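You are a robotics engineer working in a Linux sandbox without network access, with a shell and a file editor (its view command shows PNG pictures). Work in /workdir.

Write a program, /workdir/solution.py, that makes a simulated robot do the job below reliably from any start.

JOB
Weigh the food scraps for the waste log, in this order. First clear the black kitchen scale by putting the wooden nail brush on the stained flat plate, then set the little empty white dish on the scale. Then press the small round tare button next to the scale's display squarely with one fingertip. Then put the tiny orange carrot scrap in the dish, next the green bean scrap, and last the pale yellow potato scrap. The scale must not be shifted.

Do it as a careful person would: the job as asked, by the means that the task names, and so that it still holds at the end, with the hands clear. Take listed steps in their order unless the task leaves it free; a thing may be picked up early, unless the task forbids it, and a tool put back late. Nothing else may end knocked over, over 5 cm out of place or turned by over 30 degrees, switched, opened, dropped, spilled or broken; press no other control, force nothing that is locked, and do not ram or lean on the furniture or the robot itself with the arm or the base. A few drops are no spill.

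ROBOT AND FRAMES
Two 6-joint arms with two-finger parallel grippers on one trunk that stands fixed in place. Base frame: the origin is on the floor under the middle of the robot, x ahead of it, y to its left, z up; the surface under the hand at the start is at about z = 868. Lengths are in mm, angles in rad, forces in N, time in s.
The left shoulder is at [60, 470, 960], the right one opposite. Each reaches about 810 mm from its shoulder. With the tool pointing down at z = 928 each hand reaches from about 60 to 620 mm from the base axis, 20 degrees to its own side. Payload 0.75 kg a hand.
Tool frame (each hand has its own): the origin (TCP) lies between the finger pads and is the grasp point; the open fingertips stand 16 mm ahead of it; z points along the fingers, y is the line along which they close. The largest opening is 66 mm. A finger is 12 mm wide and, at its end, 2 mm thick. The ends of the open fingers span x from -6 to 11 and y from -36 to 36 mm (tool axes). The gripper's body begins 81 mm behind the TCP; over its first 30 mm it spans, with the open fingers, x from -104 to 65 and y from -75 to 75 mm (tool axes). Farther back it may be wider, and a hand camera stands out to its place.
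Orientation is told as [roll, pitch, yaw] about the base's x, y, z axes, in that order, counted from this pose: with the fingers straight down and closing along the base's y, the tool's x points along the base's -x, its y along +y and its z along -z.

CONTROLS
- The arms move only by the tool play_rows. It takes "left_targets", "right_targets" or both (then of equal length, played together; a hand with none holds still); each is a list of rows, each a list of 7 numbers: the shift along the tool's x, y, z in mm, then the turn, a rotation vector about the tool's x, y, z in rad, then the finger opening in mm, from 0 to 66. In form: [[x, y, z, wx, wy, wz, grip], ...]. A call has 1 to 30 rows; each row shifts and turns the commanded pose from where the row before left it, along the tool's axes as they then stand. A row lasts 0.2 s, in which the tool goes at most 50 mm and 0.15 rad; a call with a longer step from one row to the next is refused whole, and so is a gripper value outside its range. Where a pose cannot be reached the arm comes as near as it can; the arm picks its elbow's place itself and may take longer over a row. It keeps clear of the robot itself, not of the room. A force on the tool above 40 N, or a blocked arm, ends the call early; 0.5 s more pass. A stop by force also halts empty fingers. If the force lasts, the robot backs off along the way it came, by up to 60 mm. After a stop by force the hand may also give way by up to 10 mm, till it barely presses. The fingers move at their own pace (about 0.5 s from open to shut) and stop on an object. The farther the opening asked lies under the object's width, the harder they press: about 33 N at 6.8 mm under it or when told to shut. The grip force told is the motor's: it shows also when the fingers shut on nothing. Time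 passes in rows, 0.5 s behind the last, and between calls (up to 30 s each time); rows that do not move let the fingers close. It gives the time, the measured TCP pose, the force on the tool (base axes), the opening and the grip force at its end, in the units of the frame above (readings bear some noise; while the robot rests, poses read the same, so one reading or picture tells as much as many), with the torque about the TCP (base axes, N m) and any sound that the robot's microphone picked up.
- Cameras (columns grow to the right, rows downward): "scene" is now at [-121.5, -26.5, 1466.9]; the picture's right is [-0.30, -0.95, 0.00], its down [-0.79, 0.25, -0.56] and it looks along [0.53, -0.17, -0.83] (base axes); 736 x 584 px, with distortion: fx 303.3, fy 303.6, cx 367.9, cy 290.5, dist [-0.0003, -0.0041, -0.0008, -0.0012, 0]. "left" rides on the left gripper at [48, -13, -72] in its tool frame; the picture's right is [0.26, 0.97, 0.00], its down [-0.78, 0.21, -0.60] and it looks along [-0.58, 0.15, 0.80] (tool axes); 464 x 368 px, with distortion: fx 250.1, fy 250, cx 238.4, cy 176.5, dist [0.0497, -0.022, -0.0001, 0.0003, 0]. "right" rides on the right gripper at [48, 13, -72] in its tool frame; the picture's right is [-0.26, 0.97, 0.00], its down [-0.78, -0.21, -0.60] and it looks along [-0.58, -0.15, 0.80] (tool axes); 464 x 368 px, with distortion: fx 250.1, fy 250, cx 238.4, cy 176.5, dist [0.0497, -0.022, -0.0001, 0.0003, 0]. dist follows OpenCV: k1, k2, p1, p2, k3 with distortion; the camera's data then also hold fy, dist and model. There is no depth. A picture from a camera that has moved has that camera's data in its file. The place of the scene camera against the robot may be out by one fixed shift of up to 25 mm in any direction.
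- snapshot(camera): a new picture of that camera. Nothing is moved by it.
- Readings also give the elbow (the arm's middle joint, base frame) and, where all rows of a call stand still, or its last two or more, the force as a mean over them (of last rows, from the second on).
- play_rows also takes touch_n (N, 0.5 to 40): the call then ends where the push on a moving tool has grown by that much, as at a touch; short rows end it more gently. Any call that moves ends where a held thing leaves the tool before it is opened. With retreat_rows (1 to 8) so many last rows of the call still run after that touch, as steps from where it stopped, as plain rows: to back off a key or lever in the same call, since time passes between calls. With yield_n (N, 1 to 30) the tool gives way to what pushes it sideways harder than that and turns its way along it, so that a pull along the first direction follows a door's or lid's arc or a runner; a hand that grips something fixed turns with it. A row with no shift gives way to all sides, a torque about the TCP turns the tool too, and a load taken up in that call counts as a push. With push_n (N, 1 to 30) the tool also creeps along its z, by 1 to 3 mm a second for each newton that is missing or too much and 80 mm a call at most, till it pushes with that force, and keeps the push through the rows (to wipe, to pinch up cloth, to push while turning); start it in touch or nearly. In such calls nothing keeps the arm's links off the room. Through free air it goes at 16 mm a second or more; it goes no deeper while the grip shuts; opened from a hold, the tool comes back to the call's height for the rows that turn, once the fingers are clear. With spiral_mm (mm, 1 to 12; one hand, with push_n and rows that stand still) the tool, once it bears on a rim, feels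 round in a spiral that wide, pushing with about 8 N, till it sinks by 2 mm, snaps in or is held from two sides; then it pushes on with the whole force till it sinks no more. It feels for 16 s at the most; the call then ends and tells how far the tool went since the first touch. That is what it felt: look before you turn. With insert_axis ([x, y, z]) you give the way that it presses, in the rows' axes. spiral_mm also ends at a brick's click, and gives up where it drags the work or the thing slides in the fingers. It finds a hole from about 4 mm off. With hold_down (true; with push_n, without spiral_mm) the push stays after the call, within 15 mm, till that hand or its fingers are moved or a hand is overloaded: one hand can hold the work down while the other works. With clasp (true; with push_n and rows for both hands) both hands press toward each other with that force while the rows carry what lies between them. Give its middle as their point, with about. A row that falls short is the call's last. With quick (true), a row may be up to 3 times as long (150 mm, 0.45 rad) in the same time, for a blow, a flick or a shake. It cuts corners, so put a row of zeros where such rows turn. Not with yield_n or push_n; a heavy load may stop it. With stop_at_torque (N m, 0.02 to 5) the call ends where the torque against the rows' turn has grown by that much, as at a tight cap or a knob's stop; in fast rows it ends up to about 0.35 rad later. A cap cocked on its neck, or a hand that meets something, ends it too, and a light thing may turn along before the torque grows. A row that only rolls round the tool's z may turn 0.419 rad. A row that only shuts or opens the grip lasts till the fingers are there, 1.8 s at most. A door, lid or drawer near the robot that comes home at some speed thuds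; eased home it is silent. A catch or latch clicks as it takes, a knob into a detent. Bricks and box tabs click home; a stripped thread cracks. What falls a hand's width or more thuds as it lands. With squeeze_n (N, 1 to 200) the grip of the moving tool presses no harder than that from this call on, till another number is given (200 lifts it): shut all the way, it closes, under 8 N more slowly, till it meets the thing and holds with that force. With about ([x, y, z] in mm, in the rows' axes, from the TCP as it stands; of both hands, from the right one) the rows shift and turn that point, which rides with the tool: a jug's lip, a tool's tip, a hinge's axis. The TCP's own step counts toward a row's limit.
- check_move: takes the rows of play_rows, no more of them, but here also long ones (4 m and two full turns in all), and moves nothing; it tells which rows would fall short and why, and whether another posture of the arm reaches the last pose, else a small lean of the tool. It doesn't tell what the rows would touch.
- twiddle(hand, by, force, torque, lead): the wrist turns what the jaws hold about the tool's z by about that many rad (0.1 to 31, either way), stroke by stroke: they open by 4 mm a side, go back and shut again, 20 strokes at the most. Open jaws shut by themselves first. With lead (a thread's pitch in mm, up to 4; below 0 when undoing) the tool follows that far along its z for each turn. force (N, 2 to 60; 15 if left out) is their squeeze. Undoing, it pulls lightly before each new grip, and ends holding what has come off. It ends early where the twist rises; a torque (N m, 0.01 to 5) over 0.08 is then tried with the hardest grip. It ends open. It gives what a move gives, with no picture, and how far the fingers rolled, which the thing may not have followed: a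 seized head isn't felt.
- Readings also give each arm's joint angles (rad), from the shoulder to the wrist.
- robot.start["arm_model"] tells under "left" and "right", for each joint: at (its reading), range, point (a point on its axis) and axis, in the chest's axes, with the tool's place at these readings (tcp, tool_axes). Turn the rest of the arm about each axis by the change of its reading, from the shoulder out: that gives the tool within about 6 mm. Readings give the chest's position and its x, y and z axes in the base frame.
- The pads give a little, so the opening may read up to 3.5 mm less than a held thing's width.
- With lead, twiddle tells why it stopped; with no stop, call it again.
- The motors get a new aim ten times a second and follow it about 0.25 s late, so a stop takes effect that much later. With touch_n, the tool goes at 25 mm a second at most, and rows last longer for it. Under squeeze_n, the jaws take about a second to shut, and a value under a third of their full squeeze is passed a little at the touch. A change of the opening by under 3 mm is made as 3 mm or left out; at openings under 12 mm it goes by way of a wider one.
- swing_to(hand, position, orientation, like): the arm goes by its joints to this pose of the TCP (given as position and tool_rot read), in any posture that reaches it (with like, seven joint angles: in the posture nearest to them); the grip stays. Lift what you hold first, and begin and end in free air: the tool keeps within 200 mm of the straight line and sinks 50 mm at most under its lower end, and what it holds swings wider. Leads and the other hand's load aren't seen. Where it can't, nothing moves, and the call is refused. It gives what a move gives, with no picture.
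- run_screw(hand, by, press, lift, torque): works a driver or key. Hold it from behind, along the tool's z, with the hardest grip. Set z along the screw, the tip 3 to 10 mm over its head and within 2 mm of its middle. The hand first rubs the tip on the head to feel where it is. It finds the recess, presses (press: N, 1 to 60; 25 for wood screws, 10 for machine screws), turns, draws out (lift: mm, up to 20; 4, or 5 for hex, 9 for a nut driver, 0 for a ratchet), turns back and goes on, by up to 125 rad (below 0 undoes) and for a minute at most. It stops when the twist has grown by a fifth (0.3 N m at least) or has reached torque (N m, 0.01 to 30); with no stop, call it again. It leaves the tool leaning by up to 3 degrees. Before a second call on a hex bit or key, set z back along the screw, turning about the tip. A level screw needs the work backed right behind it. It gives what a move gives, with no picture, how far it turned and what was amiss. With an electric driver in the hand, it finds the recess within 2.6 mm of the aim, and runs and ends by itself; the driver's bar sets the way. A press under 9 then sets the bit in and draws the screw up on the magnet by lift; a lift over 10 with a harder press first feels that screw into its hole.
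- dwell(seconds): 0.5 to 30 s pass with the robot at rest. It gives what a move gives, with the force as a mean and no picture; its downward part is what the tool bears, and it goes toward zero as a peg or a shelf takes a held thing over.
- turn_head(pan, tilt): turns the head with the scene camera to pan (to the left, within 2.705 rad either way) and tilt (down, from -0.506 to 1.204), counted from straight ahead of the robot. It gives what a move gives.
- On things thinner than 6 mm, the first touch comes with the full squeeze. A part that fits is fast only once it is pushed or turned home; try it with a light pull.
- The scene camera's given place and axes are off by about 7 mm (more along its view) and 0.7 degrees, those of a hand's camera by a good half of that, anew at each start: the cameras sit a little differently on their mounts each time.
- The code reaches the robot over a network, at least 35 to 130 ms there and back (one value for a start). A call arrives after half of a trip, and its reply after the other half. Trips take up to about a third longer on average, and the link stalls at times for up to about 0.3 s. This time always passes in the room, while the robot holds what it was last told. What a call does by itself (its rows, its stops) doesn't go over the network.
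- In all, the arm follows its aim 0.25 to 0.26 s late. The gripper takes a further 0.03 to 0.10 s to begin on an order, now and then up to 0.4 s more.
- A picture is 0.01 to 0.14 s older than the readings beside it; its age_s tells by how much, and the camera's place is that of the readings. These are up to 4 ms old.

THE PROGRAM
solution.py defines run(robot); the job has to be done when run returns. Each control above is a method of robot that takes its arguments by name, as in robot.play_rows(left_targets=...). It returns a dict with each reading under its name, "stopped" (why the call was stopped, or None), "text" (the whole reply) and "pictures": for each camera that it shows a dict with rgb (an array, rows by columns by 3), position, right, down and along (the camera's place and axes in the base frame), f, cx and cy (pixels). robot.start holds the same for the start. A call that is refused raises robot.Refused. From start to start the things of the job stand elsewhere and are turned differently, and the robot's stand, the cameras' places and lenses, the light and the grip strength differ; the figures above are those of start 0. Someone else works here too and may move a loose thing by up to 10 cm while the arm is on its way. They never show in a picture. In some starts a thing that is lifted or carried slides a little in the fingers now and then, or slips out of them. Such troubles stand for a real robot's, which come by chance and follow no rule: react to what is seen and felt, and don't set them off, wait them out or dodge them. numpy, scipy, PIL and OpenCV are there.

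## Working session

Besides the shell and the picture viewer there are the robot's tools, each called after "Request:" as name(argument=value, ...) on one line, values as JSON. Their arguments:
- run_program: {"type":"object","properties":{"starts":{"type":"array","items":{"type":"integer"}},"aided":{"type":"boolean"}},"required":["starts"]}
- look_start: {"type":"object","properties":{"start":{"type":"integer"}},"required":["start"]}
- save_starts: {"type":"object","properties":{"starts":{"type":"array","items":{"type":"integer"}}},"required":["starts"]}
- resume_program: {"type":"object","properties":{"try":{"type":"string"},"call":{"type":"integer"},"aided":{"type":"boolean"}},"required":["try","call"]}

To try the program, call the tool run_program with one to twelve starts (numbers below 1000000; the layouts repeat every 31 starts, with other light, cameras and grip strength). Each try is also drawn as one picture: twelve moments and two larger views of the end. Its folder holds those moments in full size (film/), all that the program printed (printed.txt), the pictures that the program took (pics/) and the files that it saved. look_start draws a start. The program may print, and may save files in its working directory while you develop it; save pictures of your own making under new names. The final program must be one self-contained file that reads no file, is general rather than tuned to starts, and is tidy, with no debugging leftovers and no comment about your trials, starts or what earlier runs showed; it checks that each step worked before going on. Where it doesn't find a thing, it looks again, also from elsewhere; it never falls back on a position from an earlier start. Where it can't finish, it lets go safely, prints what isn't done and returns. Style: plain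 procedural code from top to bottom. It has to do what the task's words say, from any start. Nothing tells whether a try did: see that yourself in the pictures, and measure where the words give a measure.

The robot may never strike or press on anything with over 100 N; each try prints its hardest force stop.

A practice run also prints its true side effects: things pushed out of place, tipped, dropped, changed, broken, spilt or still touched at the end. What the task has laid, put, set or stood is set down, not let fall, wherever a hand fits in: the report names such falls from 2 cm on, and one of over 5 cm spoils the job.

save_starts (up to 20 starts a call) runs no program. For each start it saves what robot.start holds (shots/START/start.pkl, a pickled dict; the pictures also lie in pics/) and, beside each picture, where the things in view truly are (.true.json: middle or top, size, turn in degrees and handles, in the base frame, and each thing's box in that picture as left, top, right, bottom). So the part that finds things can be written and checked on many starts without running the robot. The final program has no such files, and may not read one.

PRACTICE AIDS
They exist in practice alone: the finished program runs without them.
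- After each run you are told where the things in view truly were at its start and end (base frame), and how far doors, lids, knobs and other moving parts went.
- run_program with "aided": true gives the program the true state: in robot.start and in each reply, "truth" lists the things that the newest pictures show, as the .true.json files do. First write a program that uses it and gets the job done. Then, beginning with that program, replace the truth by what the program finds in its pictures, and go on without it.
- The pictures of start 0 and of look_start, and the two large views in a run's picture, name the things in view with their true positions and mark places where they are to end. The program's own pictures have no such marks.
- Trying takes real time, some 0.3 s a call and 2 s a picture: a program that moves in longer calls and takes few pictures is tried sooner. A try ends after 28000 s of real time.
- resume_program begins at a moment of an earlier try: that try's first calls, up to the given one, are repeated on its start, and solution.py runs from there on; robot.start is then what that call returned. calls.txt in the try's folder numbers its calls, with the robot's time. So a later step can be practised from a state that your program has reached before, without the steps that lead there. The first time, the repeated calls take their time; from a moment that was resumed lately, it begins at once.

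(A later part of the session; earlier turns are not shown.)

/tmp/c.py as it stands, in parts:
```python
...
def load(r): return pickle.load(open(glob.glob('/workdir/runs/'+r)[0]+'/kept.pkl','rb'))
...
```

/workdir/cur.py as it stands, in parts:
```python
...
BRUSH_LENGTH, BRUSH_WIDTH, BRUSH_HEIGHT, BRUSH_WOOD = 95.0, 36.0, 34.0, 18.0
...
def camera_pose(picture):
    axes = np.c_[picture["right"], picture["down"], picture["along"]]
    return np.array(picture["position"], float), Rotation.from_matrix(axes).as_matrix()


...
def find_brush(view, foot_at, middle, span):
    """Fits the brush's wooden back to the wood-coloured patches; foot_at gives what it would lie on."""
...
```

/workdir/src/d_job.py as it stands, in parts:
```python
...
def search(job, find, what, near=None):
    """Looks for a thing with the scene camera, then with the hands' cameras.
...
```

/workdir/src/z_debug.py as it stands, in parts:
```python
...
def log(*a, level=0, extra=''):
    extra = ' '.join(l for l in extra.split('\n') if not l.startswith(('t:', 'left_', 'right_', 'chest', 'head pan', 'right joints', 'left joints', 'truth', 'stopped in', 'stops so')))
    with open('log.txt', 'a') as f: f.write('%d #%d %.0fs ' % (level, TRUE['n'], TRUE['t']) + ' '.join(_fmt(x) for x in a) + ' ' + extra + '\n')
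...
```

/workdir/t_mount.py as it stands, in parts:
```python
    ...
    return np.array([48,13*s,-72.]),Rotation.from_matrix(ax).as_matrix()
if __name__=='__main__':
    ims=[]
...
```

Request:
run_program(starts=[2015,37,2044,2030], aided=true)

```text
start 2015: the program ran to its end; ended at 383 s after 290 calls; force stops 0; side effects: none; picture: runs/046_start2015/film.png
truly, at the start (base frame, mm): nail brush middle [342.0, -137.0, 903.0], turned -86.0 degrees; used plate middle [640.0, -128.0, 878.0], turned 53.0 degrees; tablet dish middle [407.0, 52.0, 883.0], turned -166.0 degrees; kitchen scale pan top [342.0, -137.0, 886.0], turned -86.0 degrees; kitchen scale tare button middle [242.0, -199.0, 887.0], slid to -0.0 (shut 0.0, open 2.0); carrot scrap middle [324.0, -388.0, 871.0], turned 53.0 degrees; bean scrap middle [388.0, -303.0, 871.0], turned 76.0 degrees; potato scrap middle [405.0, -484.0, 871.0], turned 180.0 degrees; kitchen scale middle [324.0, -138.0, 877.0], turned -86.0 degrees; dial middle [290.0, -454.0, 916.0], turned to 0.0 degrees (shut 0.0, open 355.0); kitchen timer middle [290.0, -454.0, 885.0], turned -90.0 degrees
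truly, at the end (base frame, mm): nail brush middle [639.0, -125.0, 891.0], turned -149.0 degrees; used plate middle [640.0, -128.0, 878.0], turned 53.0 degrees; tablet dish middle [336.0, -121.0, 901.0], turned -177.0 degrees; kitchen scale pan top [342.0, -137.0, 886.0], turned -86.0 degrees; kitchen scale tare button middle [242.0, -199.0, 887.0], slid to -0.0 (shut 0.0, open 2.0); carrot scrap middle [343.0, -117.0, 897.0], turned 62.0 degrees; kitchen scale middle [324.0, -138.0, 877.0], turned -86.0 degrees; dial middle [290.0, -454.0, 916.0], turned to 0.0 degrees (shut 0.0, open 355.0); kitchen timer middle [290.0, -454.0, 885.0], turned -90.0 degrees
truly, parts that move: kitchen scale tare button slides from 0 (shut) to 2 (open) mm: -0 at the start, -0 to 2 on the way, -0 at the end; dial turns from 0 (shut) to 355 (open) degrees: 0 at the start, 0 to 0 on the way, 0 at the end; top bench drawer unit drawer slides from 0 (shut) to 475 (open) mm: 0 at the start, 0 to 0 on the way, 0 at the end; second bench drawer unit drawer slides from 0 (shut) to 475 (open) mm: 0 at the start, 0 to 0 on the way, 0 at the end; red stop button slides from 0 (shut) to 4 (open) mm: -0 at the start, -0 to -0 on the way, -0 at the end; green wash button slides from 0 (shut) to 4 (open) mm: -0 at the start, -0 to -0 on the way, -0 at the end; belt switch turns from 0 (shut) to 50 (open) degrees: 0 at the start, 0 to 0 on the way, 0 at the end; left bench cupboard door turns from 0 (shut) to 108 (open) degrees: 0 at the start, 0 to 0 on the way, 0 at the end
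Done: the brush is on the plate, the scale is tared and the three scraps are in the dish.

start 37: the program ran to its end; ended at 480 s after 342 calls; force stops 0; side effects: none; picture: runs/046_start37/film.png
truly, at the start (base frame, mm): nail brush middle [312.0, 66.0, 903.0], turned -103.0 degrees; used plate middle [581.0, 73.0, 878.0], turned 92.0 degrees; tablet dish middle [311.0, 296.0, 883.0], turned -17.0 degrees; kitchen scale pan top [312.0, 66.0, 886.0], turned -103.0 degrees; kitchen scale tare button middle [198.0, 35.0, 887.0], slid to -0.0 (shut 0.0, open 2.0); carrot scrap middle [343.0, -73.0, 871.0], turned -178.0 degrees; bean scrap middle [441.0, -193.0, 871.0], turned 105.0 degrees; potato scrap middle [393.0, -133.0, 871.0], turned -114.0 degrees; kitchen scale middle [294.0, 70.0, 877.0], turned -103.0 degrees; dial middle [290.0, -209.0, 916.0], turned to 0.0 degrees (shut 0.0, open 355.0); kitchen timer middle [290.0, -209.0, 885.0], turned -90.0 degrees; top bench drawer unit drawer middle [468.0, 200.0, 744.0], slid to 0.0 (shut 0.0, open 475.0)
truly, at the end (base frame, mm): nail brush middle [590.0, 86.0, 891.0], turned -36.0 degrees; used plate middle [581.0, 73.0, 878.0], turned 92.0 degrees; tablet dish middle [334.0, 71.0, 901.0], turned -26.0 degrees; kitchen scale pan top [312.0, 66.0, 886.0], turned -103.0 degrees; kitchen scale tare button middle [198.0, 35.0, 887.0], slid to -0.0 (shut 0.0, open 2.0); carrot scrap middle [347.0, 78.0, 897.0], turned -115.0 degrees; bean scrap middle [326.0, 62.0, 897.0], turned 73.0 degrees; potato scrap middle [326.0, 90.0, 897.0], turned -110.0 degrees; kitchen scale middle [294.0, 70.0, 877.0], turned -103.0 degrees; dial middle [290.0, -209.0, 916.0], turned to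 0.0 degrees (shut 0.0, open 355.0); kitchen timer middle [290.0, -209.0, 885.0], turned -90.0 degrees
truly, parts that move: kitchen scale tare button slides from 0 (shut) to 2 (open) mm: -0 at the start, -0 to 2 on the way, -0 at the end; dial turns from 0 (shut) to 355 (open) degrees: 0 at the start, 0 to 0 on the way, 0 at the end; top bench drawer unit drawer slides from 0 (shut) to 475 (open) mm: 0 at the start, 0 to 0 on the way, 0 at the end; second bench drawer unit drawer slides from 0 (shut) to 475 (open) mm: 0 at the start, 0 to 0 on the way, 0 at the end; red stop button slides from 0 (shut) to 4 (open) mm: -0 at the start, -0 to -0 on the way, -0 at the end; green wash button slides from 0 (shut) to 4 (open) mm: -0 at the start, -0 to -0 on the way, -0 at the end; belt switch turns from 0 (shut) to 50 (open) degrees: 0 at the start, 0 to 0 on the way, 0 at the end; left bench cupboard door turns from 0 (shut) to 108 (open) degrees: 0 at the start, 0 to 0 on the way, 0 at the end
Done: the brush is on the plate, the scale is tared and the three scraps are in the dish.

start 2044: the program ran to its end; ended at 390 s after 280 calls; force stops 0; side effects: none; picture: runs/046_start2044/film.png
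truly, at the start (base frame, mm): nail brush middle [415.0, -50.0, 903.0], turned -90.0 degrees; used plate middle [658.0, -48.0, 878.0], turned 84.0 degrees; tablet dish middle [491.0, 174.0, 883.0], turned -19.0 degrees; kitchen scale pan top [415.0, -50.0, 886.0], turned -90.0 degrees; kitchen scale tare button middle [311.0, -105.0, 887.0], slid to -0.0 (shut 0.0, open 2.0); carrot scrap middle [403.0, -261.0, 871.0], turned 5.0 degrees; bean scrap middle [368.0, -164.0, 871.0], turned 22.0 degrees; potato scrap middle [539.0, -296.0, 871.0], turned -152.0 degrees; kitchen scale middle [397.0, -50.0, 877.0], turned -90.0 degrees; dial middle [357.0, -330.0, 916.0], turned to 0.0 degrees (shut 0.0, open 355.0); kitchen timer middle [357.0, -330.0, 885.0], turned -90.0 degrees
truly, at the end (base frame, mm): nail brush middle [627.0, -59.0, 894.0], turned -142.0 degrees; used plate middle [661.0, -53.0, 878.0], turned 75.0 degrees; tablet dish middle [417.0, -42.0, 901.0], turned -37.0 degrees; kitchen scale pan top [415.0, -50.0, 886.0], turned -90.0 degrees; kitchen scale tare button middle [311.0, -105.0, 887.0], slid to -0.0 (shut 0.0, open 2.0); kitchen scale middle [397.0, -50.0, 877.0], turned -90.0 degrees; dial middle [357.0, -330.0, 916.0], turned to 0.0 degrees (shut 0.0, open 355.0); kitchen timer middle [357.0, -330.0, 885.0], turned -90.0 degrees
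truly, parts that move: kitchen scale tare button slides from 0 (shut) to 2 (open) mm: -0 at the start, -0 to 2 on the way, -0 at the end; dial turns from 0 (shut) to 355 (open) degrees: 0 at the start, 0 to 0 on the way, 0 at the end; top bench drawer unit drawer slides from 0 (shut) to 475 (open) mm: 0 at the start, 0 to 0 on the way, 0 at the end; second bench drawer unit drawer slides from 0 (shut) to 475 (open) mm: 0 at the start, 0 to 0 on the way, 0 at the end; red stop button slides from 0 (shut) to 4 (open) mm: -0 at the start, -0 to -0 on the way, -0 at the end; green wash button slides from 0 (shut) to 4 (open) mm: -0 at the start, -0 to -0 on the way, -0 at the end; third bench drawer unit drawer slides from 0 (shut) to 475 (open) mm: 0 at the start, 0 to 0 on the way, 0 at the end; left bench cupboard door turns from 0 (shut) to 108 (open) degrees: 0 at the start, 0 to 0 on the way, 0 at the end
Done: the brush is on the plate, the scale is tared and the three scraps are in the dish.

start 2030: the program ran to its end; ended at 387 s after 267 calls; force stops 0; side effects: none; picture: runs/046_start2030/film.png
truly, at the start (base frame, mm): nail brush middle [360.0, -45.0, 903.0], turned -105.0 degrees; used plate middle [591.0, -65.0, 878.0], turned 178.0 degrees; tablet dish middle [416.0, 175.0, 883.0], turned 100.0 degrees; kitchen scale pan top [360.0, -45.0, 886.0], turned -105.0 degrees; kitchen scale tare button middle [246.0, -72.0, 887.0], slid to -0.0 (shut 0.0, open 2.0); carrot scrap middle [269.0, -211.0, 871.0], turned -81.0 degrees; bean scrap middle [356.0, -282.0, 871.0], turned -136.0 degrees; potato scrap middle [408.0, -309.0, 871.0], turned 111.0 degrees; kitchen scale middle [343.0, -40.0, 877.0], turned -105.0 degrees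; dial middle [290.0, -352.0, 916.0], turned to 0.0 degrees (shut 0.0, open 355.0); kitchen timer middle [290.0, -352.0, 885.0], turned -90.0 degrees; top bench drawer unit drawer middle [468.0, 200.0, 744.0], slid to 0.0 (shut 0.0, open 475.0)
truly, at the end (base frame, mm): nail brush middle [591.0, -63.0, 891.0], turned -143.0 degrees; used plate middle [591.0, -65.0, 878.0], turned 178.0 degrees; tablet dish middle [350.0, -43.0, 901.0], turned 69.0 degrees; kitchen scale pan top [360.0, -45.0, 886.0], turned -105.0 degrees; kitchen scale tare button middle [246.0, -72.0, 887.0], slid to -0.0 (shut 0.0, open 2.0); carrot scrap middle [351.0, -26.0, 897.0], turned -119.0 degrees; kitchen scale middle [343.0, -40.0, 877.0], turned -105.0 degrees; dial middle [290.0, -352.0, 916.0], turned to 0.0 degrees (shut 0.0, open 355.0); kitchen timer middle [290.0, -352.0, 885.0], turned -90.0 degrees
truly, parts that move: kitchen scale tare button slides from 0 (shut) to 2 (open) mm: -0 at the start, -0 to 2 on the way, -0 at the end; dial turns from 0 (shut) to 355 (open) degrees: 0 at the start, 0 to 0 on the way, 0 at the end; top bench drawer unit drawer slides from 0 (shut) to 475 (open) mm: 0 at the start, 0 to 0 on the way, 0 at the end; second bench drawer unit drawer slides from 0 (shut) to 475 (open) mm: 0 at the start, 0 to 0 on the way, 0 at the end; red stop button slides from 0 (shut) to 4 (open) mm: -0 at the start, -0 to -0 on the way, -0 at the end; left bench cupboard door turns from 0 (shut) to 108 (open) degrees: 0 at the start, 0 to 0 on the way, 0 at the end
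Done: the brush is on the plate, the scale is tared and the three scraps are in the dish.
```

```bash
cd /workdir && python3 brief.py 046; for s in 2015 37 2044 2030; do grep "adopt\|dish seen\|dish still\|END" runs/046_start$s/log.txt | cut -c1-420; done; grep -n "brush\|plate\|touch" runs/046_start2044/log.txt | cut -c1-200 | head -30
```

```text
046_start2015 BP right [95.1 35. ] | bg 35.00 | DP left | carried t9 | set t0 | #103 heard: click | text 28.00 | SP r sl0./0. room 10.17 | zf -3.06 | off [-1.3 0.5] [-1.6 0.1] | pinch 8.80 | SP r sl0./0. room 46.46 | zf -0.06 | off [1.9 0. ] [ 1.7 -0.1] | pinch 7.40 | SP r sl0./0. room 20.00 | #230 scrap seen 0 None | SP r sl0./0. room 112.02 | zf 0.52 | off [ 0.3 -0.5] [ 0.4 -1.1] | pinch 10.20

046_start2030 BP right [74.6 35. ] | bg 35.10 | DP left | carried t2 | set t2 | #96 heard: click | text 28.50 | SP r sl0./10. room 48.85 | zf -2.58 | off [0.2 0.4] [-0.1 0. ] | pinch 9.60 | SP r sl0./0. room 17.86 | zf 0.21 | off [ 0.2 -0.2] [ 0.2 -0.8] | pinch 9.00 | SP r sl0./0. room 39.00 | zf -0.05 | off [0.5 0.9] [-0.2 0.8] | pinch 9.60

046_start2044 BP right [90.7 40. ] | bg 35.20 | #26 SLIP z940. | BP right [82.7 40. ] | bg 35.00 | #43 SLIP z949.6 | DP left | carried t2 | set t1 | #103 heard: click | text 28.50 | SP r sl0./10. room 10.53 | zf -2.12 | off [-1.8 0.3] [-1.7 -0.2] | pinch 9.80 | SP r sl0./10. room 5.21 | zf -0.17 | off [-0.5 0.9] [-0.3 0.4] | pinch 8.60 | SP r sl0./0. room 80.01 | zf 0.57 | off [-0.9 -2.2] [-1.1 -2.7] | pinch 9.80

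046_start37 BP left [-104. 35.] | bg 35.00 | DP left | #55 dish still None | #57 dish still None | DP left | #67 dish still None | carried t3 | set t4 | #113 heard: click | text 28.50 | SP r sl0./20. room 12.39 | zf -2.55 | off [-0.5 0.1] [-1. 0.5] | pinch 9.40 | SP r sl0./20. room 38.94 | #184 scrap seen 0 None | SP r sl0./20. room 78.00 | zf 0.84 | off [-3.3 -0. ] [-2.5 0.5] | zf -4.74 | off [2.3 0.4] [1.5 1.4] | zf 4.50 | off [-1.2 -0.9] [-0.4 -0.8] | pinch 8.00 | SP r sl0./20. room 21.76 | zf -0.10 | off [-1.3 -0.6] [-1.3 -0.3] | pinch 9.80

0 #8 16s adopt left q 0.80 share 0.58 lean [-2.  -1.1 -5.4] shift [-12.2   0.    1.2] vs truth [ 0.9 -6.8  1.2] dyaw 9.89 
0 #13 28s adopt right q 0.91 share 0.76 lean [-0.5  0.5 -1.6] shift [-11.5   5.1   3.1] vs truth [ 1.6 -1.7  3.1] dyaw 6.07 
0 #52 84s dish seen (e[ 1.7 -7.9] 0.67) 
0 #52 84s adopt left q 0.97 share 0.67 lean [-0.5  0.5 -5.4] shift [-12.2   0.    6.3] vs truth [ 0.9 -6.8  6.3] dyaw -0.13 
0 #54 89s dish still ([-2.1 -1.6] 0.20) 
1 #290 383s END {'nail brush': ([639.0, -125.0, 891.0], 0), 'used plate': ([640.0, -128.0, 878.0], 0), 'tablet dish': ([336.0, -121.0, 901.0], 0), 'kitchen scale pan': (None, None), 'kitchen scale tare button': ([242.0, -199.0, 887.0], None), 'carrot scrap': ([343.0, -117.0, 897.0], 159), 'bean scrap': ([357.0, -116.0, 897.0], 14), 'potato scrap': ([329.0, -133.0, 897.0], 11), 'kitchen scale': ([324.0, -138.0, 877.0]
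0 #8 19s adopt left q 0.92 share 0.65 lean [-1.8 -2.9  0.9] shift [-14.5 -22.7   3.1] vs truth [-12.4  -5.9   3.1] dyaw -13.69 
0 #13 32s adopt right q 0.89 share 0.74 lean [-2.7 -0.6 -2. ] shift [ -9.8 -11.    0.5] vs truth [-7.7  5.8  0.5] dyaw -10.76 
0 #53 93s dish seen (e[-6.   3.5] 0.78) 
0 #53 93s adopt left q 0.99 share 0.78 lean [-3.  -2.   0.9] shift [-14.5 -22.7   0.4] vs truth [-12.4  -5.9   0.4] dyaw -1.16 
0 #55 98s dish still None 
0 #57 100s dish still None 
0 #65 117s dish seen (e[-4.5  3.9] 0.79) 
0 #65 117s adopt left q 0.97 share 0.79 lean [-3.2 -1.8  0.9] shift [-14.5 -22.7   2.1] vs truth [-12.4  -5.9   2.1] dyaw -0.70 
0 #67 122s dish still None 
0 #69 124s dish still ([-2.4 -2.5] 0.44) 
1 #342 480s END {'nail brush': ([590.0, 86.0, 891.0], 0), 'used plate': ([581.0, 73.0, 878.0], 0), 'tablet dish': ([334.0, 71.0, 901.0], 0), 'kitchen scale pan': (None, None), 'kitchen scale tare button': ([198.0, 35.0, 887.0], None), 'carrot scrap': ([347.0, 78.0, 897.0], 16), 'bean scrap': ([326.0, 62.0, 897.0], 14), 'potato scrap': ([326.0, 90.0, 897.0], 11), 'kitchen scale': ([294.0, 70.0, 877.0], 0), 'dial': ([2
0 #8 19s adopt left q 0.97 share 0.86 lean [-4.5 -1.6  1.7] shift [-6.  16.9  5.4] vs truth [-5.9  0.2  5.4] dyaw -1.14 
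0 #13 32s adopt right q 0.98 share 0.67 lean [-1.8  0.2 -1.1] shift [ 3.9 16.8  1.3] vs truth [4.  0.1 1.3] dyaw 1.69 
0 #55 106s dish seen (e[-1.5 -4.7] 0.80) 
0 #55 106s adopt left q 1.00 share 0.80 lean [-4.4 -0.9  1.7] shift [-6.  16.9  1.1] vs truth [-5.9  0.2  1.1] dyaw -0.03 
0 #57 112s dish still ([-6.2 -3.8] 0.42) 
1 #280 390s END {'nail brush': ([627.0, -59.0, 894.0], 4), 'used plate': ([661.0, -53.0, 878.0], 0), 'tablet dish': ([417.0, -42.0, 901.0], 0), 'kitchen scale pan': (None, None), 'kitchen scale tare button': ([311.0, -105.0, 887.0], None), 'carrot scrap': ([417.0, -24.0, 897.0], 16), 'bean scrap': ([440.0, -40.0, 897.0], 14), 'potato scrap': ([412.0, -55.0, 897.0], 11), 'kitchen scale': ([397.0, -50.0, 877.0], 0), 'd
0 #8 19s adopt left q 0.96 share 0.81 lean [ 2.3  2.3 -0.3] shift [ 4.7 14.7  1.9] vs truth [5.7 4.8 1.9] dyaw -14.32 
0 #13 32s adopt right q 1.00 share 0.69 lean [-0.6 -1.1  0.6] shift [-0.8 12.6  2.2] vs truth [0.2 2.7 2.2] dyaw -15.26 
0 #53 92s dish seen (e[-0.  1.] 0.80) 
0 #53 92s adopt left q 0.99 share 0.80 lean [ 1.1  2.4 -0.3] shift [ 4.7 14.7 -2.3] vs truth [ 5.7  4.8 -2.3] dyaw 0.01 
0 #55 96s dish still ([4.6 2.4] 0.36) 
1 #267 386s END {'nail brush': ([591.0, -63.0, 891.0], 0), 'used plate': ([591.0, -65.0, 878.0], 0), 'tablet dish': ([350.0, -43.0, 901.0], 0), 'kitchen scale pan': (None, None), 'kitchen scale tare button': ([246.0, -72.0, 887.0], None), 'carrot scrap': ([351.0, -26.0, 897.0], 16), 'bean scrap': ([368.0, -43.0, 897.0], 14), 'potato scrap': ([342.0, -54.0, 897.0], 11), 'kitchen scale': ([343.0, -40.0, 877.0], 0), 'di
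27:0 #16 37s plate e[-7.9  0.3] brush e[-7.   1.7] apart 242.10 
28:0 #16 37s brush plan right [90.7 40. ] 16 2.81 
31:1 #18 44s pic 5 right take_brush 
32:0 #18 44s brush seen (e[12.2  1.6] 89.37 892.49 0.97) 
34:1 #19 46s moved right take_brush [426.7 -76.6 958. ] err [-0.3 -0.4  0.8] [0.1 0.1 0.1] tries 1 
35:1 #20 46s pic 6 right take_brush 
36:0 #20 46s brush seen (e[11.   0.3] 88.88 892.54 0.96) 
38:1 #21 48s moved right take_brush [425.6 -49.  923.5] err [-0.7 -0.5 -2.1] [-0.3 -0.1  0.1] tries 1 
39:1 #22 48s pic 7 right take_brush 
41:0 #23 51s brush grip 35.20 [-0.1  1.5 -1.7] 
47:1 #27 57s pic 8 right put_brush 
48:1 #28 57s pic 9 right put_brush 
58:0 #34 68s plate e[-5.7  0.5] brush e[-27.1   4. ] apart 145.49 
59:0 #34 68s brush plan right [82.7 40. ] 16 0.94 
62:1 #36 74s pic 12 right take_brush 
63:0 #36 74s brush seen (e[14.3  1.8] 77.26 873.06 0.96) 
65:1 #37 77s moved right take_brush [538.3 -81.3 938.5] err [0.9 0.4 1.6] [ 0.2 -0.4  0.2] tries 1 
66:1 #38 77s pic 13 right take_brush 
67:0 #38 77s brush seen (e[10.9  0. ] 77.46 873.00 0.96) 
69:1 #39 79s moved right take_brush [541.3 -54.9 904. ] err [1.8 2.4 7.6] [ 0.9 -0.6 -0.1] tries 1 
70:1 #40 79s pic 14 right take_brush 
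72:0 #41 82s brush grip 35.00 [1.8 2.1 2.6] 
76:1 #44 88s pic 15 right put_brush 
77:1 #45 88s pic 16 right put_brush 
87:0 #51 99s plate e[-8.7  1.1] brush e[-3.9  3.8] apart 29.38 
106:0 #61 117s no touch left 898.52 steps [0.3 0.8 1.3] 
138:0 #83 140s touch left at 914.4 in 925.02 913.02 steps [1.9 1.  2.  0.5 0.6 0.2 0.2 0.1] trail 8.91 push 9.00 6.00 
177:0 #107 170s touch right at 904.7 in 911.00 891.00 steps [1.6 0.8 1.7 0.8 1.  0.5 0.2 0.1] trail 14.85 push 17.10 6.40 
228:0 #137 206s touch right at 886.2 in 892.00 870.00 steps [ 1.   1.7  0.8  1.9  2.1  0.1 -0.  -0. ] trail 13.61 push 14.10 7.30 
259:0 #158 231s touch right at 912.0 in 920.20 901.20 steps [ 0.9  0.6  2.1  1.4  1.7  0.1  0.2 -0. ] trail 16.23 push 15.80 9.80 
```

View /workdir/runs/046_start2044/film.png

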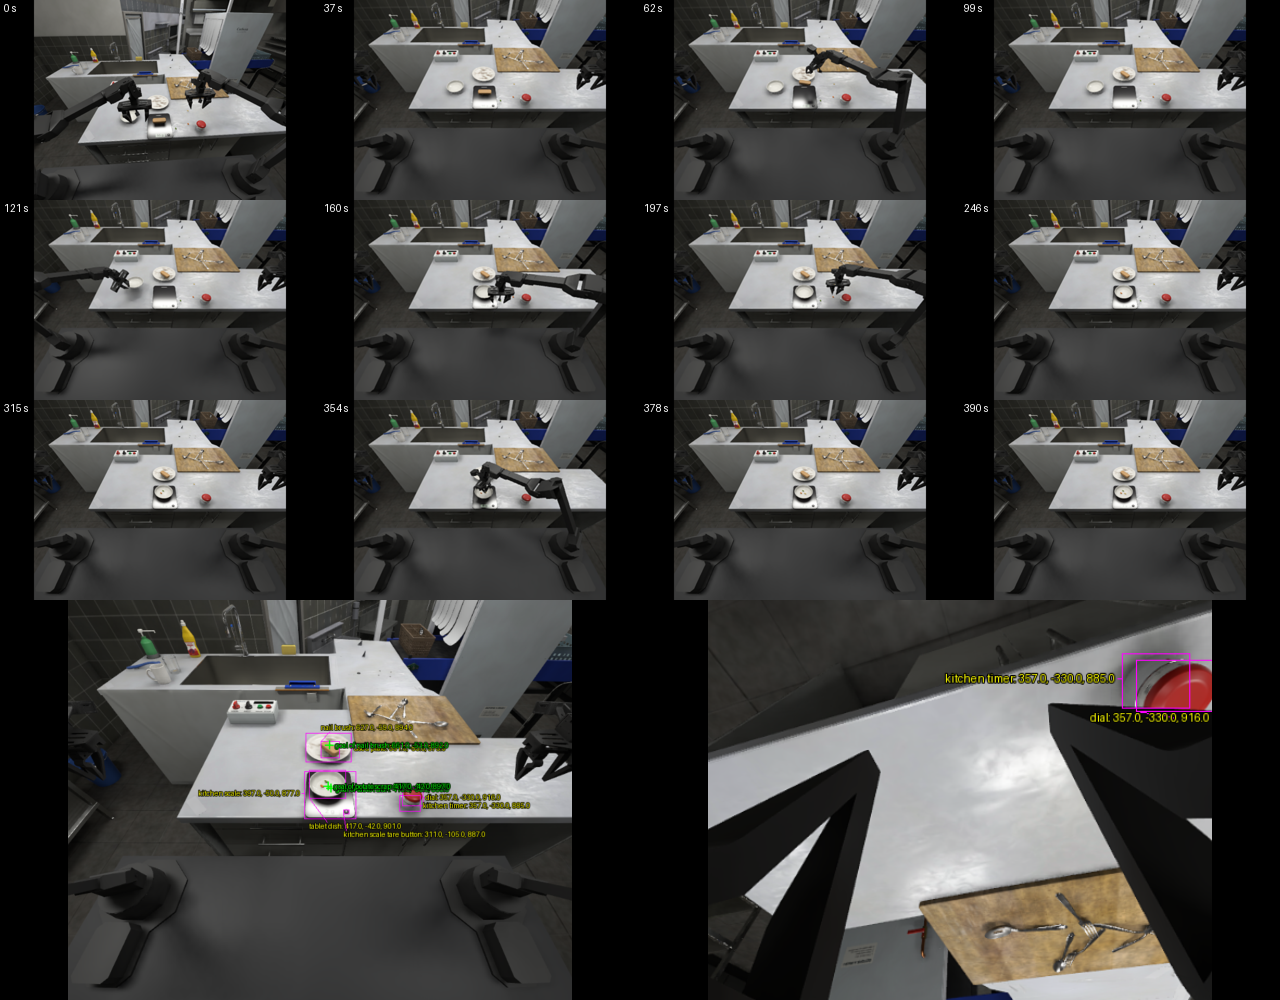

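```bash
cd /workdir && sed -n 38,86p runs/046_start2044/log.txt | cut -c1-230; python3 brief.py 042_start2044 043 044 045_start2044 | cut -c1-200; python3 brief.py 02 03[0-2] 040 2>/dev/null | grep -o "^[0-9_a-z]* BP[^D]*" | grep SLIP
```

```text
1 #21 48s moved right take_brush [425.6 -49.  923.5] err [-0.7 -0.5 -2.1] [-0.3 -0.1  0.1] tries 1 
1 #22 48s pic 7 right take_brush 
2 #23 51s play right 3 [422.8 -63.2 919.4] [-1.3 -1.1  1.2] [-14.5, -10.3, 0.0] 35.20  
0 #23 51s brush grip 35.20 [-0.1  1.5 -1.7] 
2 #24 52s play right 5 [423.  -63.4 957.9] [ -1.4  -1.5 -22. ] [-0.2, 0.4, -10.1] 35.20  
1 #24 52s moved right rise [425.4 -47.5 941.3] err [ 0.1 -0.6 -4.2] [-0.3  0.2  0. ] tries 1 
2 #25 53s play right 3 [422.9 -63.5 962.1] [ -0.9  -1.2 -22.1] [0.5, 1.4, -10.1] 35.20  
1 #25 53s moved right rise [425.5 -48.1 941.3] err [ 0.4  0.2 -0.1] [-0.1 -0.1 -0. ] tries 1 
0 #26 57s play right 18 [569.  -59.6 940. ] [0. 0. 0.] [4.6, 3.3, 2.0] 0.00 stopped in row 12 (right hand): the held thing left the tool; the commanded pose is now the measured one 
1 #27 57s pic 8 right put_brush 
1 #28 57s pic 9 right put_brush 
2 #29 58s play right 3 [569.  -59.6 940. ] [-0.6  0.8  0.1] [6.6, 5.1, 2.6] 65.90  
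2 #30 61s play right 10 [ 543.5  -90.7 1012. ] [  0.6   3.2 -14.3] [18.6, 14.5, 0.2] 65.90  
1 #30 61s moved right let_go [548.6 -70.2 996.7] err [-0.6 -0.5  2.3] [ 0.2 -0.4  0. ] tries 1 
2 #31 62s play right 3 [ 544.4  -90.3 1033.9] [ -1.8   0.8 -20.6] [0.4, 0.6, -9.7] 65.90  
1 #31 62s moved right rise [ 548.   -70.7 1018. ] err [-1.5 -2.  -3.4] [-0.2  0.1  0.4] tries 1 
2 #32 68s play right 25 [ 256.7 -517.1 1120.4] [ 0.4 -3.2 -3.3] [12.3, -1.7, 6.6] 65.90  
1 #32 68s moved right park [ 264.  -500.2 1121.4] err [-3.  -3.3 -3. ] [ 1.5 -0.6 -0.3] tries 1 
1 #33 68s pic 10 scene search 
1 #34 68s pic 11 scene search 
0 #34 68s plate e[-5.7  0.5] brush e[-27.1   4. ] apart 145.49 
0 #34 68s brush plan right [82.7 40. ] 16 0.94 
2 #35 74s play right 25 [ 495.7 -120.3  978.3] [-2.8 -1.7  6.6] [-15.9, -8.8, -2.6] 65.90  
1 #35 74s moved right travel [ 497.8 -105.4  981.3] err [-1.   0.2  4.9] [ 0.6 -0.5 -0.3] tries 1 
1 #36 74s pic 12 right take_brush 
0 #36 74s brush seen (e[14.3  1.8] 77.26 873.06 0.96) 
2 #37 77s play right 10 [537.9 -96.7 931.9] [-2.6 -1.   7. ] [-18.5, -11.1, -0.2] 65.90  
1 #37 77s moved right take_brush [538.3 -81.3 938.5] err [0.9 0.4 1.6] [ 0.2 -0.4  0.2] tries 1 
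1 #38 77s pic 13 right take_brush 
0 #38 77s brush seen (e[10.9  0. ] 77.46 873.00 0.96) 
2 #39 79s play right 7 [539.1 -69.4 896.5] [ 0.1  0.1 13.8] [-15.4, -9.4, 4.2] 65.90  
1 #39 79s moved right take_brush [541.3 -54.9 904. ] err [1.8 2.4 7.6] [ 0.9 -0.6 -0.1] tries 1 
1 #40 79s pic 14 right take_brush 
2 #41 82s play right 3 [539.1 -69.4 896.5] [ 0.1 -0.2  8.8] [-4.3, -3.7, 3.9] 35.00  
0 #41 82s brush grip 35.00 [1.8 2.1 2.6] 
2 #42 84s play right 8 [539.6 -68.6 967. ] [ -2.7  -0.8 -22.6] [-0.5, 1.2, -9.4] 35.00  
1 #42 84s moved right rise [543.1 -52.8 945.6] err [-2.3  0.2  0.1] [-0.1  0.2  0.1] tries 1 
0 #43 88s play right 13 [624.1 -64.9 949.6] [0. 0. 0.] [2.7, 2.1, 0.5] 0.00 stopped in row 13 (right hand): the held thing left the tool; the commanded pose is now the measured one 
1 #44 88s pic 15 right put_brush 
1 #45 88s pic 16 right put_brush 
2 #46 89s play right 3 [624.1 -64.9 949.6] [-0.1  0.   0. ] [2.5, 1.2, -0.1] 65.90  
2 #47 92s play right 10 [ 589.6  -89.8 1022.2] [  1.7   2.1 -14.9] [24.4, 16.3, 1.5] 65.90  
1 #47 92s moved right let_go [ 596.2  -71.2 1004.3] err [-1.   0.3  4.3] [ 0.3 -0.2  0.1] tries 1 
2 #48 93s play right 3 [ 591.   -88.9 1037.1] [  0.3   1.  -19.9] [-0.7, -0.8, -8.4] 65.90  
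1 #48 93s moved right rise [ 595.2  -70.9 1018. ] err [ 0.  -0.2  0.5] [-0.1  0.   0.2] tries 1 
2 #49 99s play right 26 [ 256.7 -517.1 1120.4] [-0.8 -1.9 -3.2] [11.4, -1.7, 7.2] 65.90  
1 #49 99s moved right park [ 264.  -500.2 1121.4] err [-4.2 -2.  -2.9] [ 1.2 -0.8  0.1] tries 1 
1 #50 99s pic 17 scene search 
1 #51 99s pic 18 scene search 
042_start2044 BP right [90. 44.] | bg 35.40 | DP left | #54 dish still None | DP left | carried t2 | set t2 | #106 heard: click | text 28.00 | SP r sl0./10. room 11.00 | zf -2.00 | off [0.3 0.1] [ 0.2

026_start10 BP left [-90.1 40. ] | bg 35.20 | #25 SLIP z940.8 | BP left [-88.1 40. ] | bg 35.20 | #41 SLIP z943.5 | BP left [-88.2 40. ] | bg 35.20 | #57 SLIP z940.9 | BP left [-87.2 40. ] | bg 35.20 | 
027_start32 BP right [104.4 40. ] | bg 35.00 | #25 SLIP z943.4 | 
027_start48 BP left [-90.6 40. ] | bg 35.00 | #25 SLIP z936.7 | BP left [-83.2 40. ] | bg 35.00 | 
028_start56 BP left [-90.9 40. ] | bg 35.20 | #24 SLIP z943.4 | BP left [-90.7 40. ] | bg 35.10 | Traceback (most recent call last):
  File "/workdir/brief.py", line 3, in <module>
    L=[l[2:].rstrip() for l in open(d+'/log.txt') if l[0]=='0']
                               ~~~~^^^^^^^^^^^^^^
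FileNotFoundError: [Errno 2] No such file or directory: 'runs/043_start2044/log.txt'
```

```bash
cd /workdir && cat > /tmp/bs.py <<'EOF'
import glob,re
from collections import defaultdict
R=[]
for f in sorted(glob.glob('runs/*/log.txt')):
    L=open(f).read().split('\n');cur=None
    for l in L:
        if 'brush plan' in l:
            m=re.search(r'brush plan (\w+) \[(.*?)\] (\S+) (\S+)',l)
            if not m: cur=None;continue
            cur=dict(run=f.split('/')[1],hand=m[1],sl=m[2].split()[-1],off=m[3],slip=False,grip=None,other=0);R.append(cur)
        elif cur and 'brush grip' in l: cur['grip']=l.split('brush grip')[1]
        elif cur and ' dish ' in l: cur=None
        elif cur and 'left the tool' in l: cur['slip']=re.search(r'in row \d+',l)[0]+' of '+l.split()[5]+' '+re.search(r'\[.*?\]',l)[0]
D=defaultdict(lambda:[0,0])
for r in R:
    if r['grip'] and int(r['run'][:3])>=15: D[r['sl'],r['off']][0]+=1;D[r['sl'],r['off']][1]+=bool(r['slip'])
for k in sorted(D): print(k,D[k])
for r in R:
    if r['slip']:
        n=open('runs/'+r['run']+'/log.txt').read().count('left the tool')
        print(r['run'],r['sl'],r['off'],r['grip'],r['slip'],'slips in run',n)
EOF
python3 /tmp/bs.py
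cat > /tmp/pv.py <<'EOF'
import pickle,sys,cv2,numpy as np
K=pickle.load(open(f'runs/{sys.argv[1]}/kept.pkl','rb'))
T=[cv2.resize(K[int(i)]['rgb'][...,::-1],(464,368)) for i in sys.argv[2:]]
while len(T)%3: T.append(T[0]*0)
cv2.imwrite('v/a.png',np.vstack([np.hstack(T[i:i+3]) for i in range(0,len(T),3)]))
EOF
python3 /tmp/pv.py 046_start2044 6 7 8 13 14 15
```

```text
('20.', '4') [6, 0]
('25.', '4') [2, 0]
('30.', '4') [17, 0]
('35.', '4') [29, 0]
('40.', '10') [7, 0]
('40.', '12') [4, 1]
('40.', '14') [3, 0]
('40.', '16') [2, 2]
('40.', '8') [31, 6]
('44.', '20') [4, 0]
015_start17 40. 8  35.00 [ 1.4 -2.5  2.7]  in row 9 of 26 [421.3  50.4 939.9] slips in run 3
026_start10 40. 8  35.20 [ 1.7 -2.4  1.3]  in row 1 of 22 [352.3  25.1 940.8] slips in run 4
026_start10 40. 8  35.20 [-0.1 -2.3  1.8]  in row 6 of 6 [347.7  25.4 943.5] slips in run 4
026_start10 40. 8  35.20 [ 0.4 -4.5  2.3]  in row 6 of 6 [350.6  23.9 940.9] slips in run 4
027_start32 40. 8  35.00 [1.4 1.4 1.5]  in row 16 of 19 [581.9 -21.4 943.4] slips in run 4
027_start48 40. 8  35.00 [-0.7 -1.2  0.3]  in row 9 of 26 [409.6  54.2 936.7] slips in run 3
028_start56 40. 12  35.20 [ 1.3 -2.1 -0.9]  in row 6 of 6 [399.1 -20.9 943.4] slips in run 2
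046_start2044 40. 16  35.20 [-0.1  1.5 -1.7]  in row 12 of 18 [569.  -59.6 940. ] slips in run 2
046_start2044 40. 16  35.00 [1.8 2.1 2.6]  in row 13 of 13 [624.1 -64.9 949.6] slips in run 2
```

View /workdir/v/a.png

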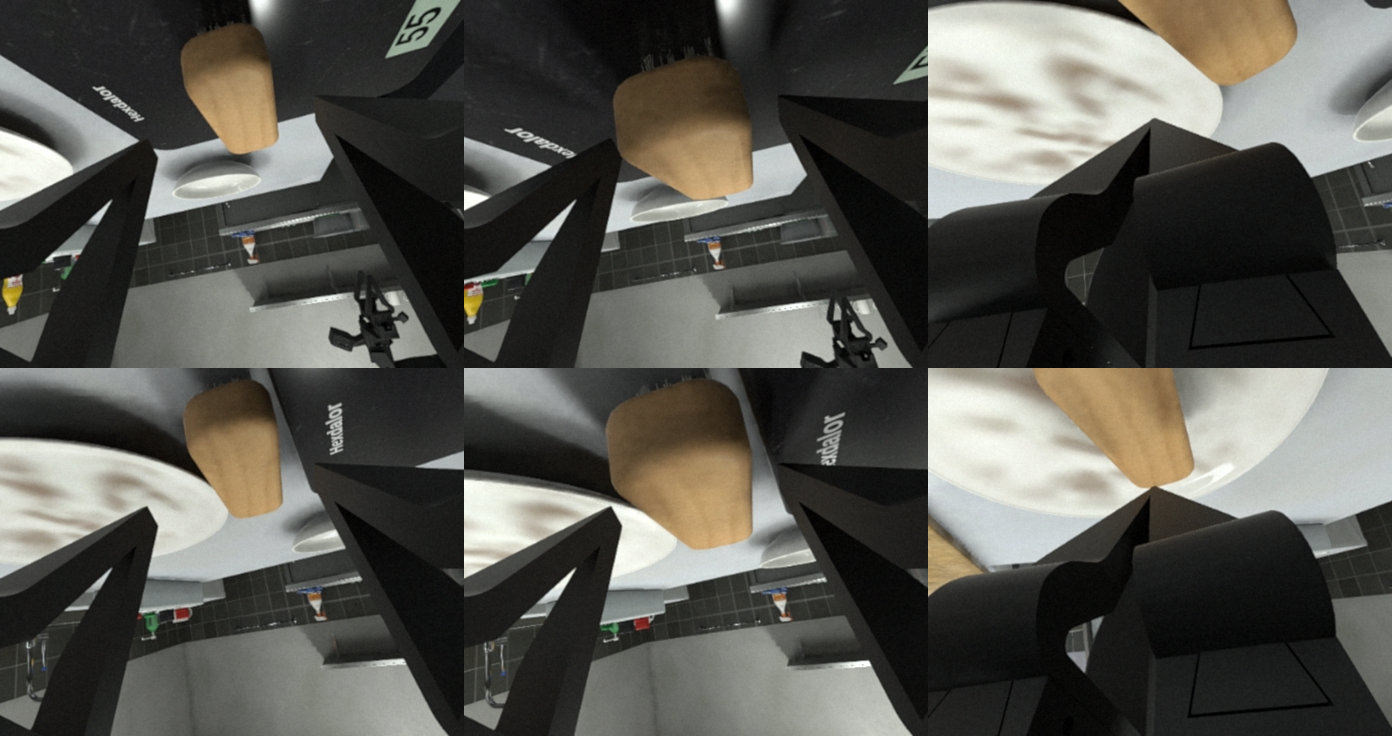

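```bash
cd /workdir && cat > /tmp/bd.py <<'EOF'
import pickle,sys,cv2,glob,numpy as np,re
sys.path.insert(0,'/workdir')
from cur import *
from multiprocessing import Pool
def V(k):
    v=SimpleNamespace(**{a:k[a] for a in ('rgb','free','position','axes','pivot','focal','centre','dist')});v.rgb=v.rgb.astype(np.float32);v.free=v.free.astype(np.float32);v.gray=cv2.GaussianBlur(v.rgb.mean(axis=2),(0,0),0.7);return v
def one(f):
    run=f.split('/')[1]
    L=open(f).read().split('\n');K=pickle.load(open(f.replace('log.txt','kept.pkl'),'rb'));out=[];cur=None
    tot=sum('left the tool' in l for l in L)
    for l in L:
        if 'brush plan' in l:
            m=re.search(r'brush plan (\w+) \[(.*?)\] (\S+) (\S+)',l)
            if not m: cur=None;continue
            cur=dict(run=run,hand=m[1],sl=float(m[2].split()[-1]),off=m[3],slip=False,grip=None,pics=[],seen=[],tot=tot,touch=None);out.append(cur)
        elif cur and re.search(r'pic (\d+) \w+ take_brush',l): cur['pics'].append(int(re.search(r'pic (\d+)',l)[1]))
        elif cur and 'brush seen (' in l: cur['seen'].append(float(l.split()[-2]))
        elif cur and 'brush grip' in l: cur['grip']=float(l.split('brush grip')[1].split()[0])
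        elif cur and ' dish ' in l: cur=None
        elif cur and 'left the tool' in l: cur['slip']=True
        elif cur and ' touch ' in l and 'no touch' not in l: m=re.search(r'at (\S+) in (\S+)',l);cur['touch']=m and float(m[1])-float(m[2])+9
    res=[]
    for c in out:
        if c['grip'] is None or len(c['pics'])<3: continue
        k=K[c['pics'][2]];v=V(k);foot=c['seen'][-1]
        b=find_brush(v,lambda p:foot,v.pivot[:2],80)
        if b is None: continue
        b=find_brush(v,lambda p:b.foot,v.pivot[:2],80) or b
        b=find_brush(v,lambda p:b.foot,v.pivot[:2],80) or b
        c['depth']=b.foot+BRUSH_HEIGHT-v.pivot[2];c['ov']=b.overlap;c['refit']=b.foot-foot
        c['along']=float(np.linalg.norm(b.place-v.pivot[:2]))
        res.append(c)
    return res
if __name__=='__main__':
    cv2.setNumThreads(1)
    F=[f for f in sorted(glob.glob('runs/*/log.txt')) if int(f.split('/')[1][:3])>=15]
    R=sum(Pool(2).map(one,F),[])
    pickle.dump(R,open('/tmp/bd.pkl','wb'))
    for sl in sorted({c['sl'] for c in R}):
        a=np.array([(c['depth'],c['refit']) for c in R if c['sl']==sl and not c['slip']]);print(sl,len(a),'depth %.1f +- %.1f min %.1f'%(a[:,0].mean(),a[:,0].std(),a[:,0].min()),'refit %.1f'%a[:,1].mean(),
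           'runs with other slips',sum(c['tot']>0 for c in R if c['sl']==sl and not c['slip']))
    for c in R:
        if c['slip'] or (c['tot']>0): print(c['run'],c['sl'],c['off'],'SLIP' if c['slip'] else '    ','depth %.1f refit %.1f ov %.2f'%(c['depth'],c['refit'],c['ov']),'foot',c['seen'][-1],'tot',c['tot'],'touch',c['touch'])
EOF
python3 /tmp/bd.py
```

```text
20.0 6 depth 2.9 +- 1.1 min 1.2 refit -0.6 runs with other slips 1
25.0 2 depth 3.6 +- 0.1 min 3.6 refit -0.1 runs with other slips 0
30.0 17 depth 3.5 +- 1.4 min 0.8 refit 0.2 runs with other slips 4
35.0 29 depth 3.5 +- 3.3 min -3.5 refit -0.1 runs with other slips 8
40.0 20 depth 4.9 +- 4.1 min 0.2 refit 2.3 runs with other slips 9
44.0 2 depth 9.1 +- 0.2 min 8.8 refit 3.2 runs with other slips 1
015_start13 30.0 4      depth 2.6 refit 0.4 ov 0.97 foot 893.46 tot 1 touch 10.82000000000005
015_start17 40.0 8 SLIP depth 0.0 refit -0.4 ov 0.97 foot 889.05 tot 3 touch None
015_start17 40.0 8      depth 2.4 refit -0.5 ov 0.97 foot 888.96 tot 3 touch 10.860000000000014
016_start10 40.0 8      depth 10.5 refit 7.3 ov 0.63 foot 888.57 tot 1 touch 3.9300000000000637
017_start10 40.0 8      depth 9.8 refit 7.1 ov 0.62 foot 888.58 tot 4 touch 3.9500000000000455
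018_start15 35.0 4      depth 13.2 refit 7.1 ov 0.63 foot 888.76 tot 1 touch 1.6900000000000546
018_start24 30.0 4      depth 3.0 refit -0.4 ov 0.98 foot 887.32 tot 1 touch -0.9600000000000364
018_start9 35.0 4      depth -1.6 refit -1.7 ov 0.97 foot 888.27 tot 3 touch -3.6200000000000045
023_start10 40.0 8      depth 3.1 refit -0.5 ov 0.98 foot 888.91 tot 2 touch 8.860000000000014
023_start15 35.0 4      depth 3.1 refit -1.2 ov 0.91 foot 888.45 tot 1 touch 1.0900000000000318
023_start9 35.0 4      depth 1.5 refit -1.6 ov 0.97 foot 887.94 tot 2 touch -2.7199999999999136
024_start10 40.0 8      depth 10.7 refit 7.6 ov 0.63 foot 888.41 tot 1 touch 3.410000000000082
024_start9 35.0 4      depth -0.9 refit -1.5 ov 0.97 foot 888.3 tot 1 touch 0.4700000000000273
025_start36 35.0 4      depth 5.5 refit -0.9 ov 0.97 foot 886.31 tot 1 touch 7.830000000000041
025_start37 30.0 4      depth 4.1 refit -0.4 ov 0.99 foot 886.44 tot 1 touch 0.10999999999989996
025_start38 35.0 4      depth 7.6 refit 0.1 ov 0.96 foot 886.5 tot 1 touch 7.419999999999959
025_start49 40.0 8      depth 3.5 refit 0.1 ov 0.97 foot 884.2 tot 1 touch 0.8500000000000227
026_start10 40.0 8 SLIP depth 10.0 refit 7.3 ov 0.63 foot 888.5 tot 4 touch None
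026_start10 40.0 8 SLIP depth 9.7 refit 6.8 ov 0.65 foot 888.29 tot 4 touch None
026_start10 40.0 8 SLIP depth 9.5 refit 7.1 ov 0.65 foot 888.1 tot 4 touch None
026_start10 40.0 8      depth 9.2 refit 7.2 ov 0.65 foot 888.35 tot 4 touch 3.590000000000032
026_start14 20.0 4      depth 4.3 refit -0.4 ov 0.98 foot 890.19 tot 2 touch 13.100000000000023
026_start5 35.0 4      depth 3.4 refit -0.1 ov 0.99 foot 886.4 tot 2 touch 5.509999999999991
027_start48 40.0 8      depth 10.1 refit 7.0 ov 0.63 foot 886.8 tot 3 touch 2.269999999999982
028_start55 30.0 4      depth 3.1 refit -0.4 ov 0.98 foot 887.07 tot 2 touch -1.6499999999999773
028_start56 40.0 12 SLIP depth 3.4 refit 0.3 ov 0.97 foot 889.24 tot 2 touch None
028_start56 40.0 12      depth 0.2 refit 0.3 ov 0.97 foot 889.34 tot 2 touch 3.6399999999999864
042_start2044 44.0 20      depth 9.3 refit 3.2 ov 0.64 foot 891.61 tot 1 touch 1.8099999999999454
046_start2044 40.0 16 SLIP depth -4.1 refit -0.1 ov 0.97 foot 873.0 tot 2 touch None
```

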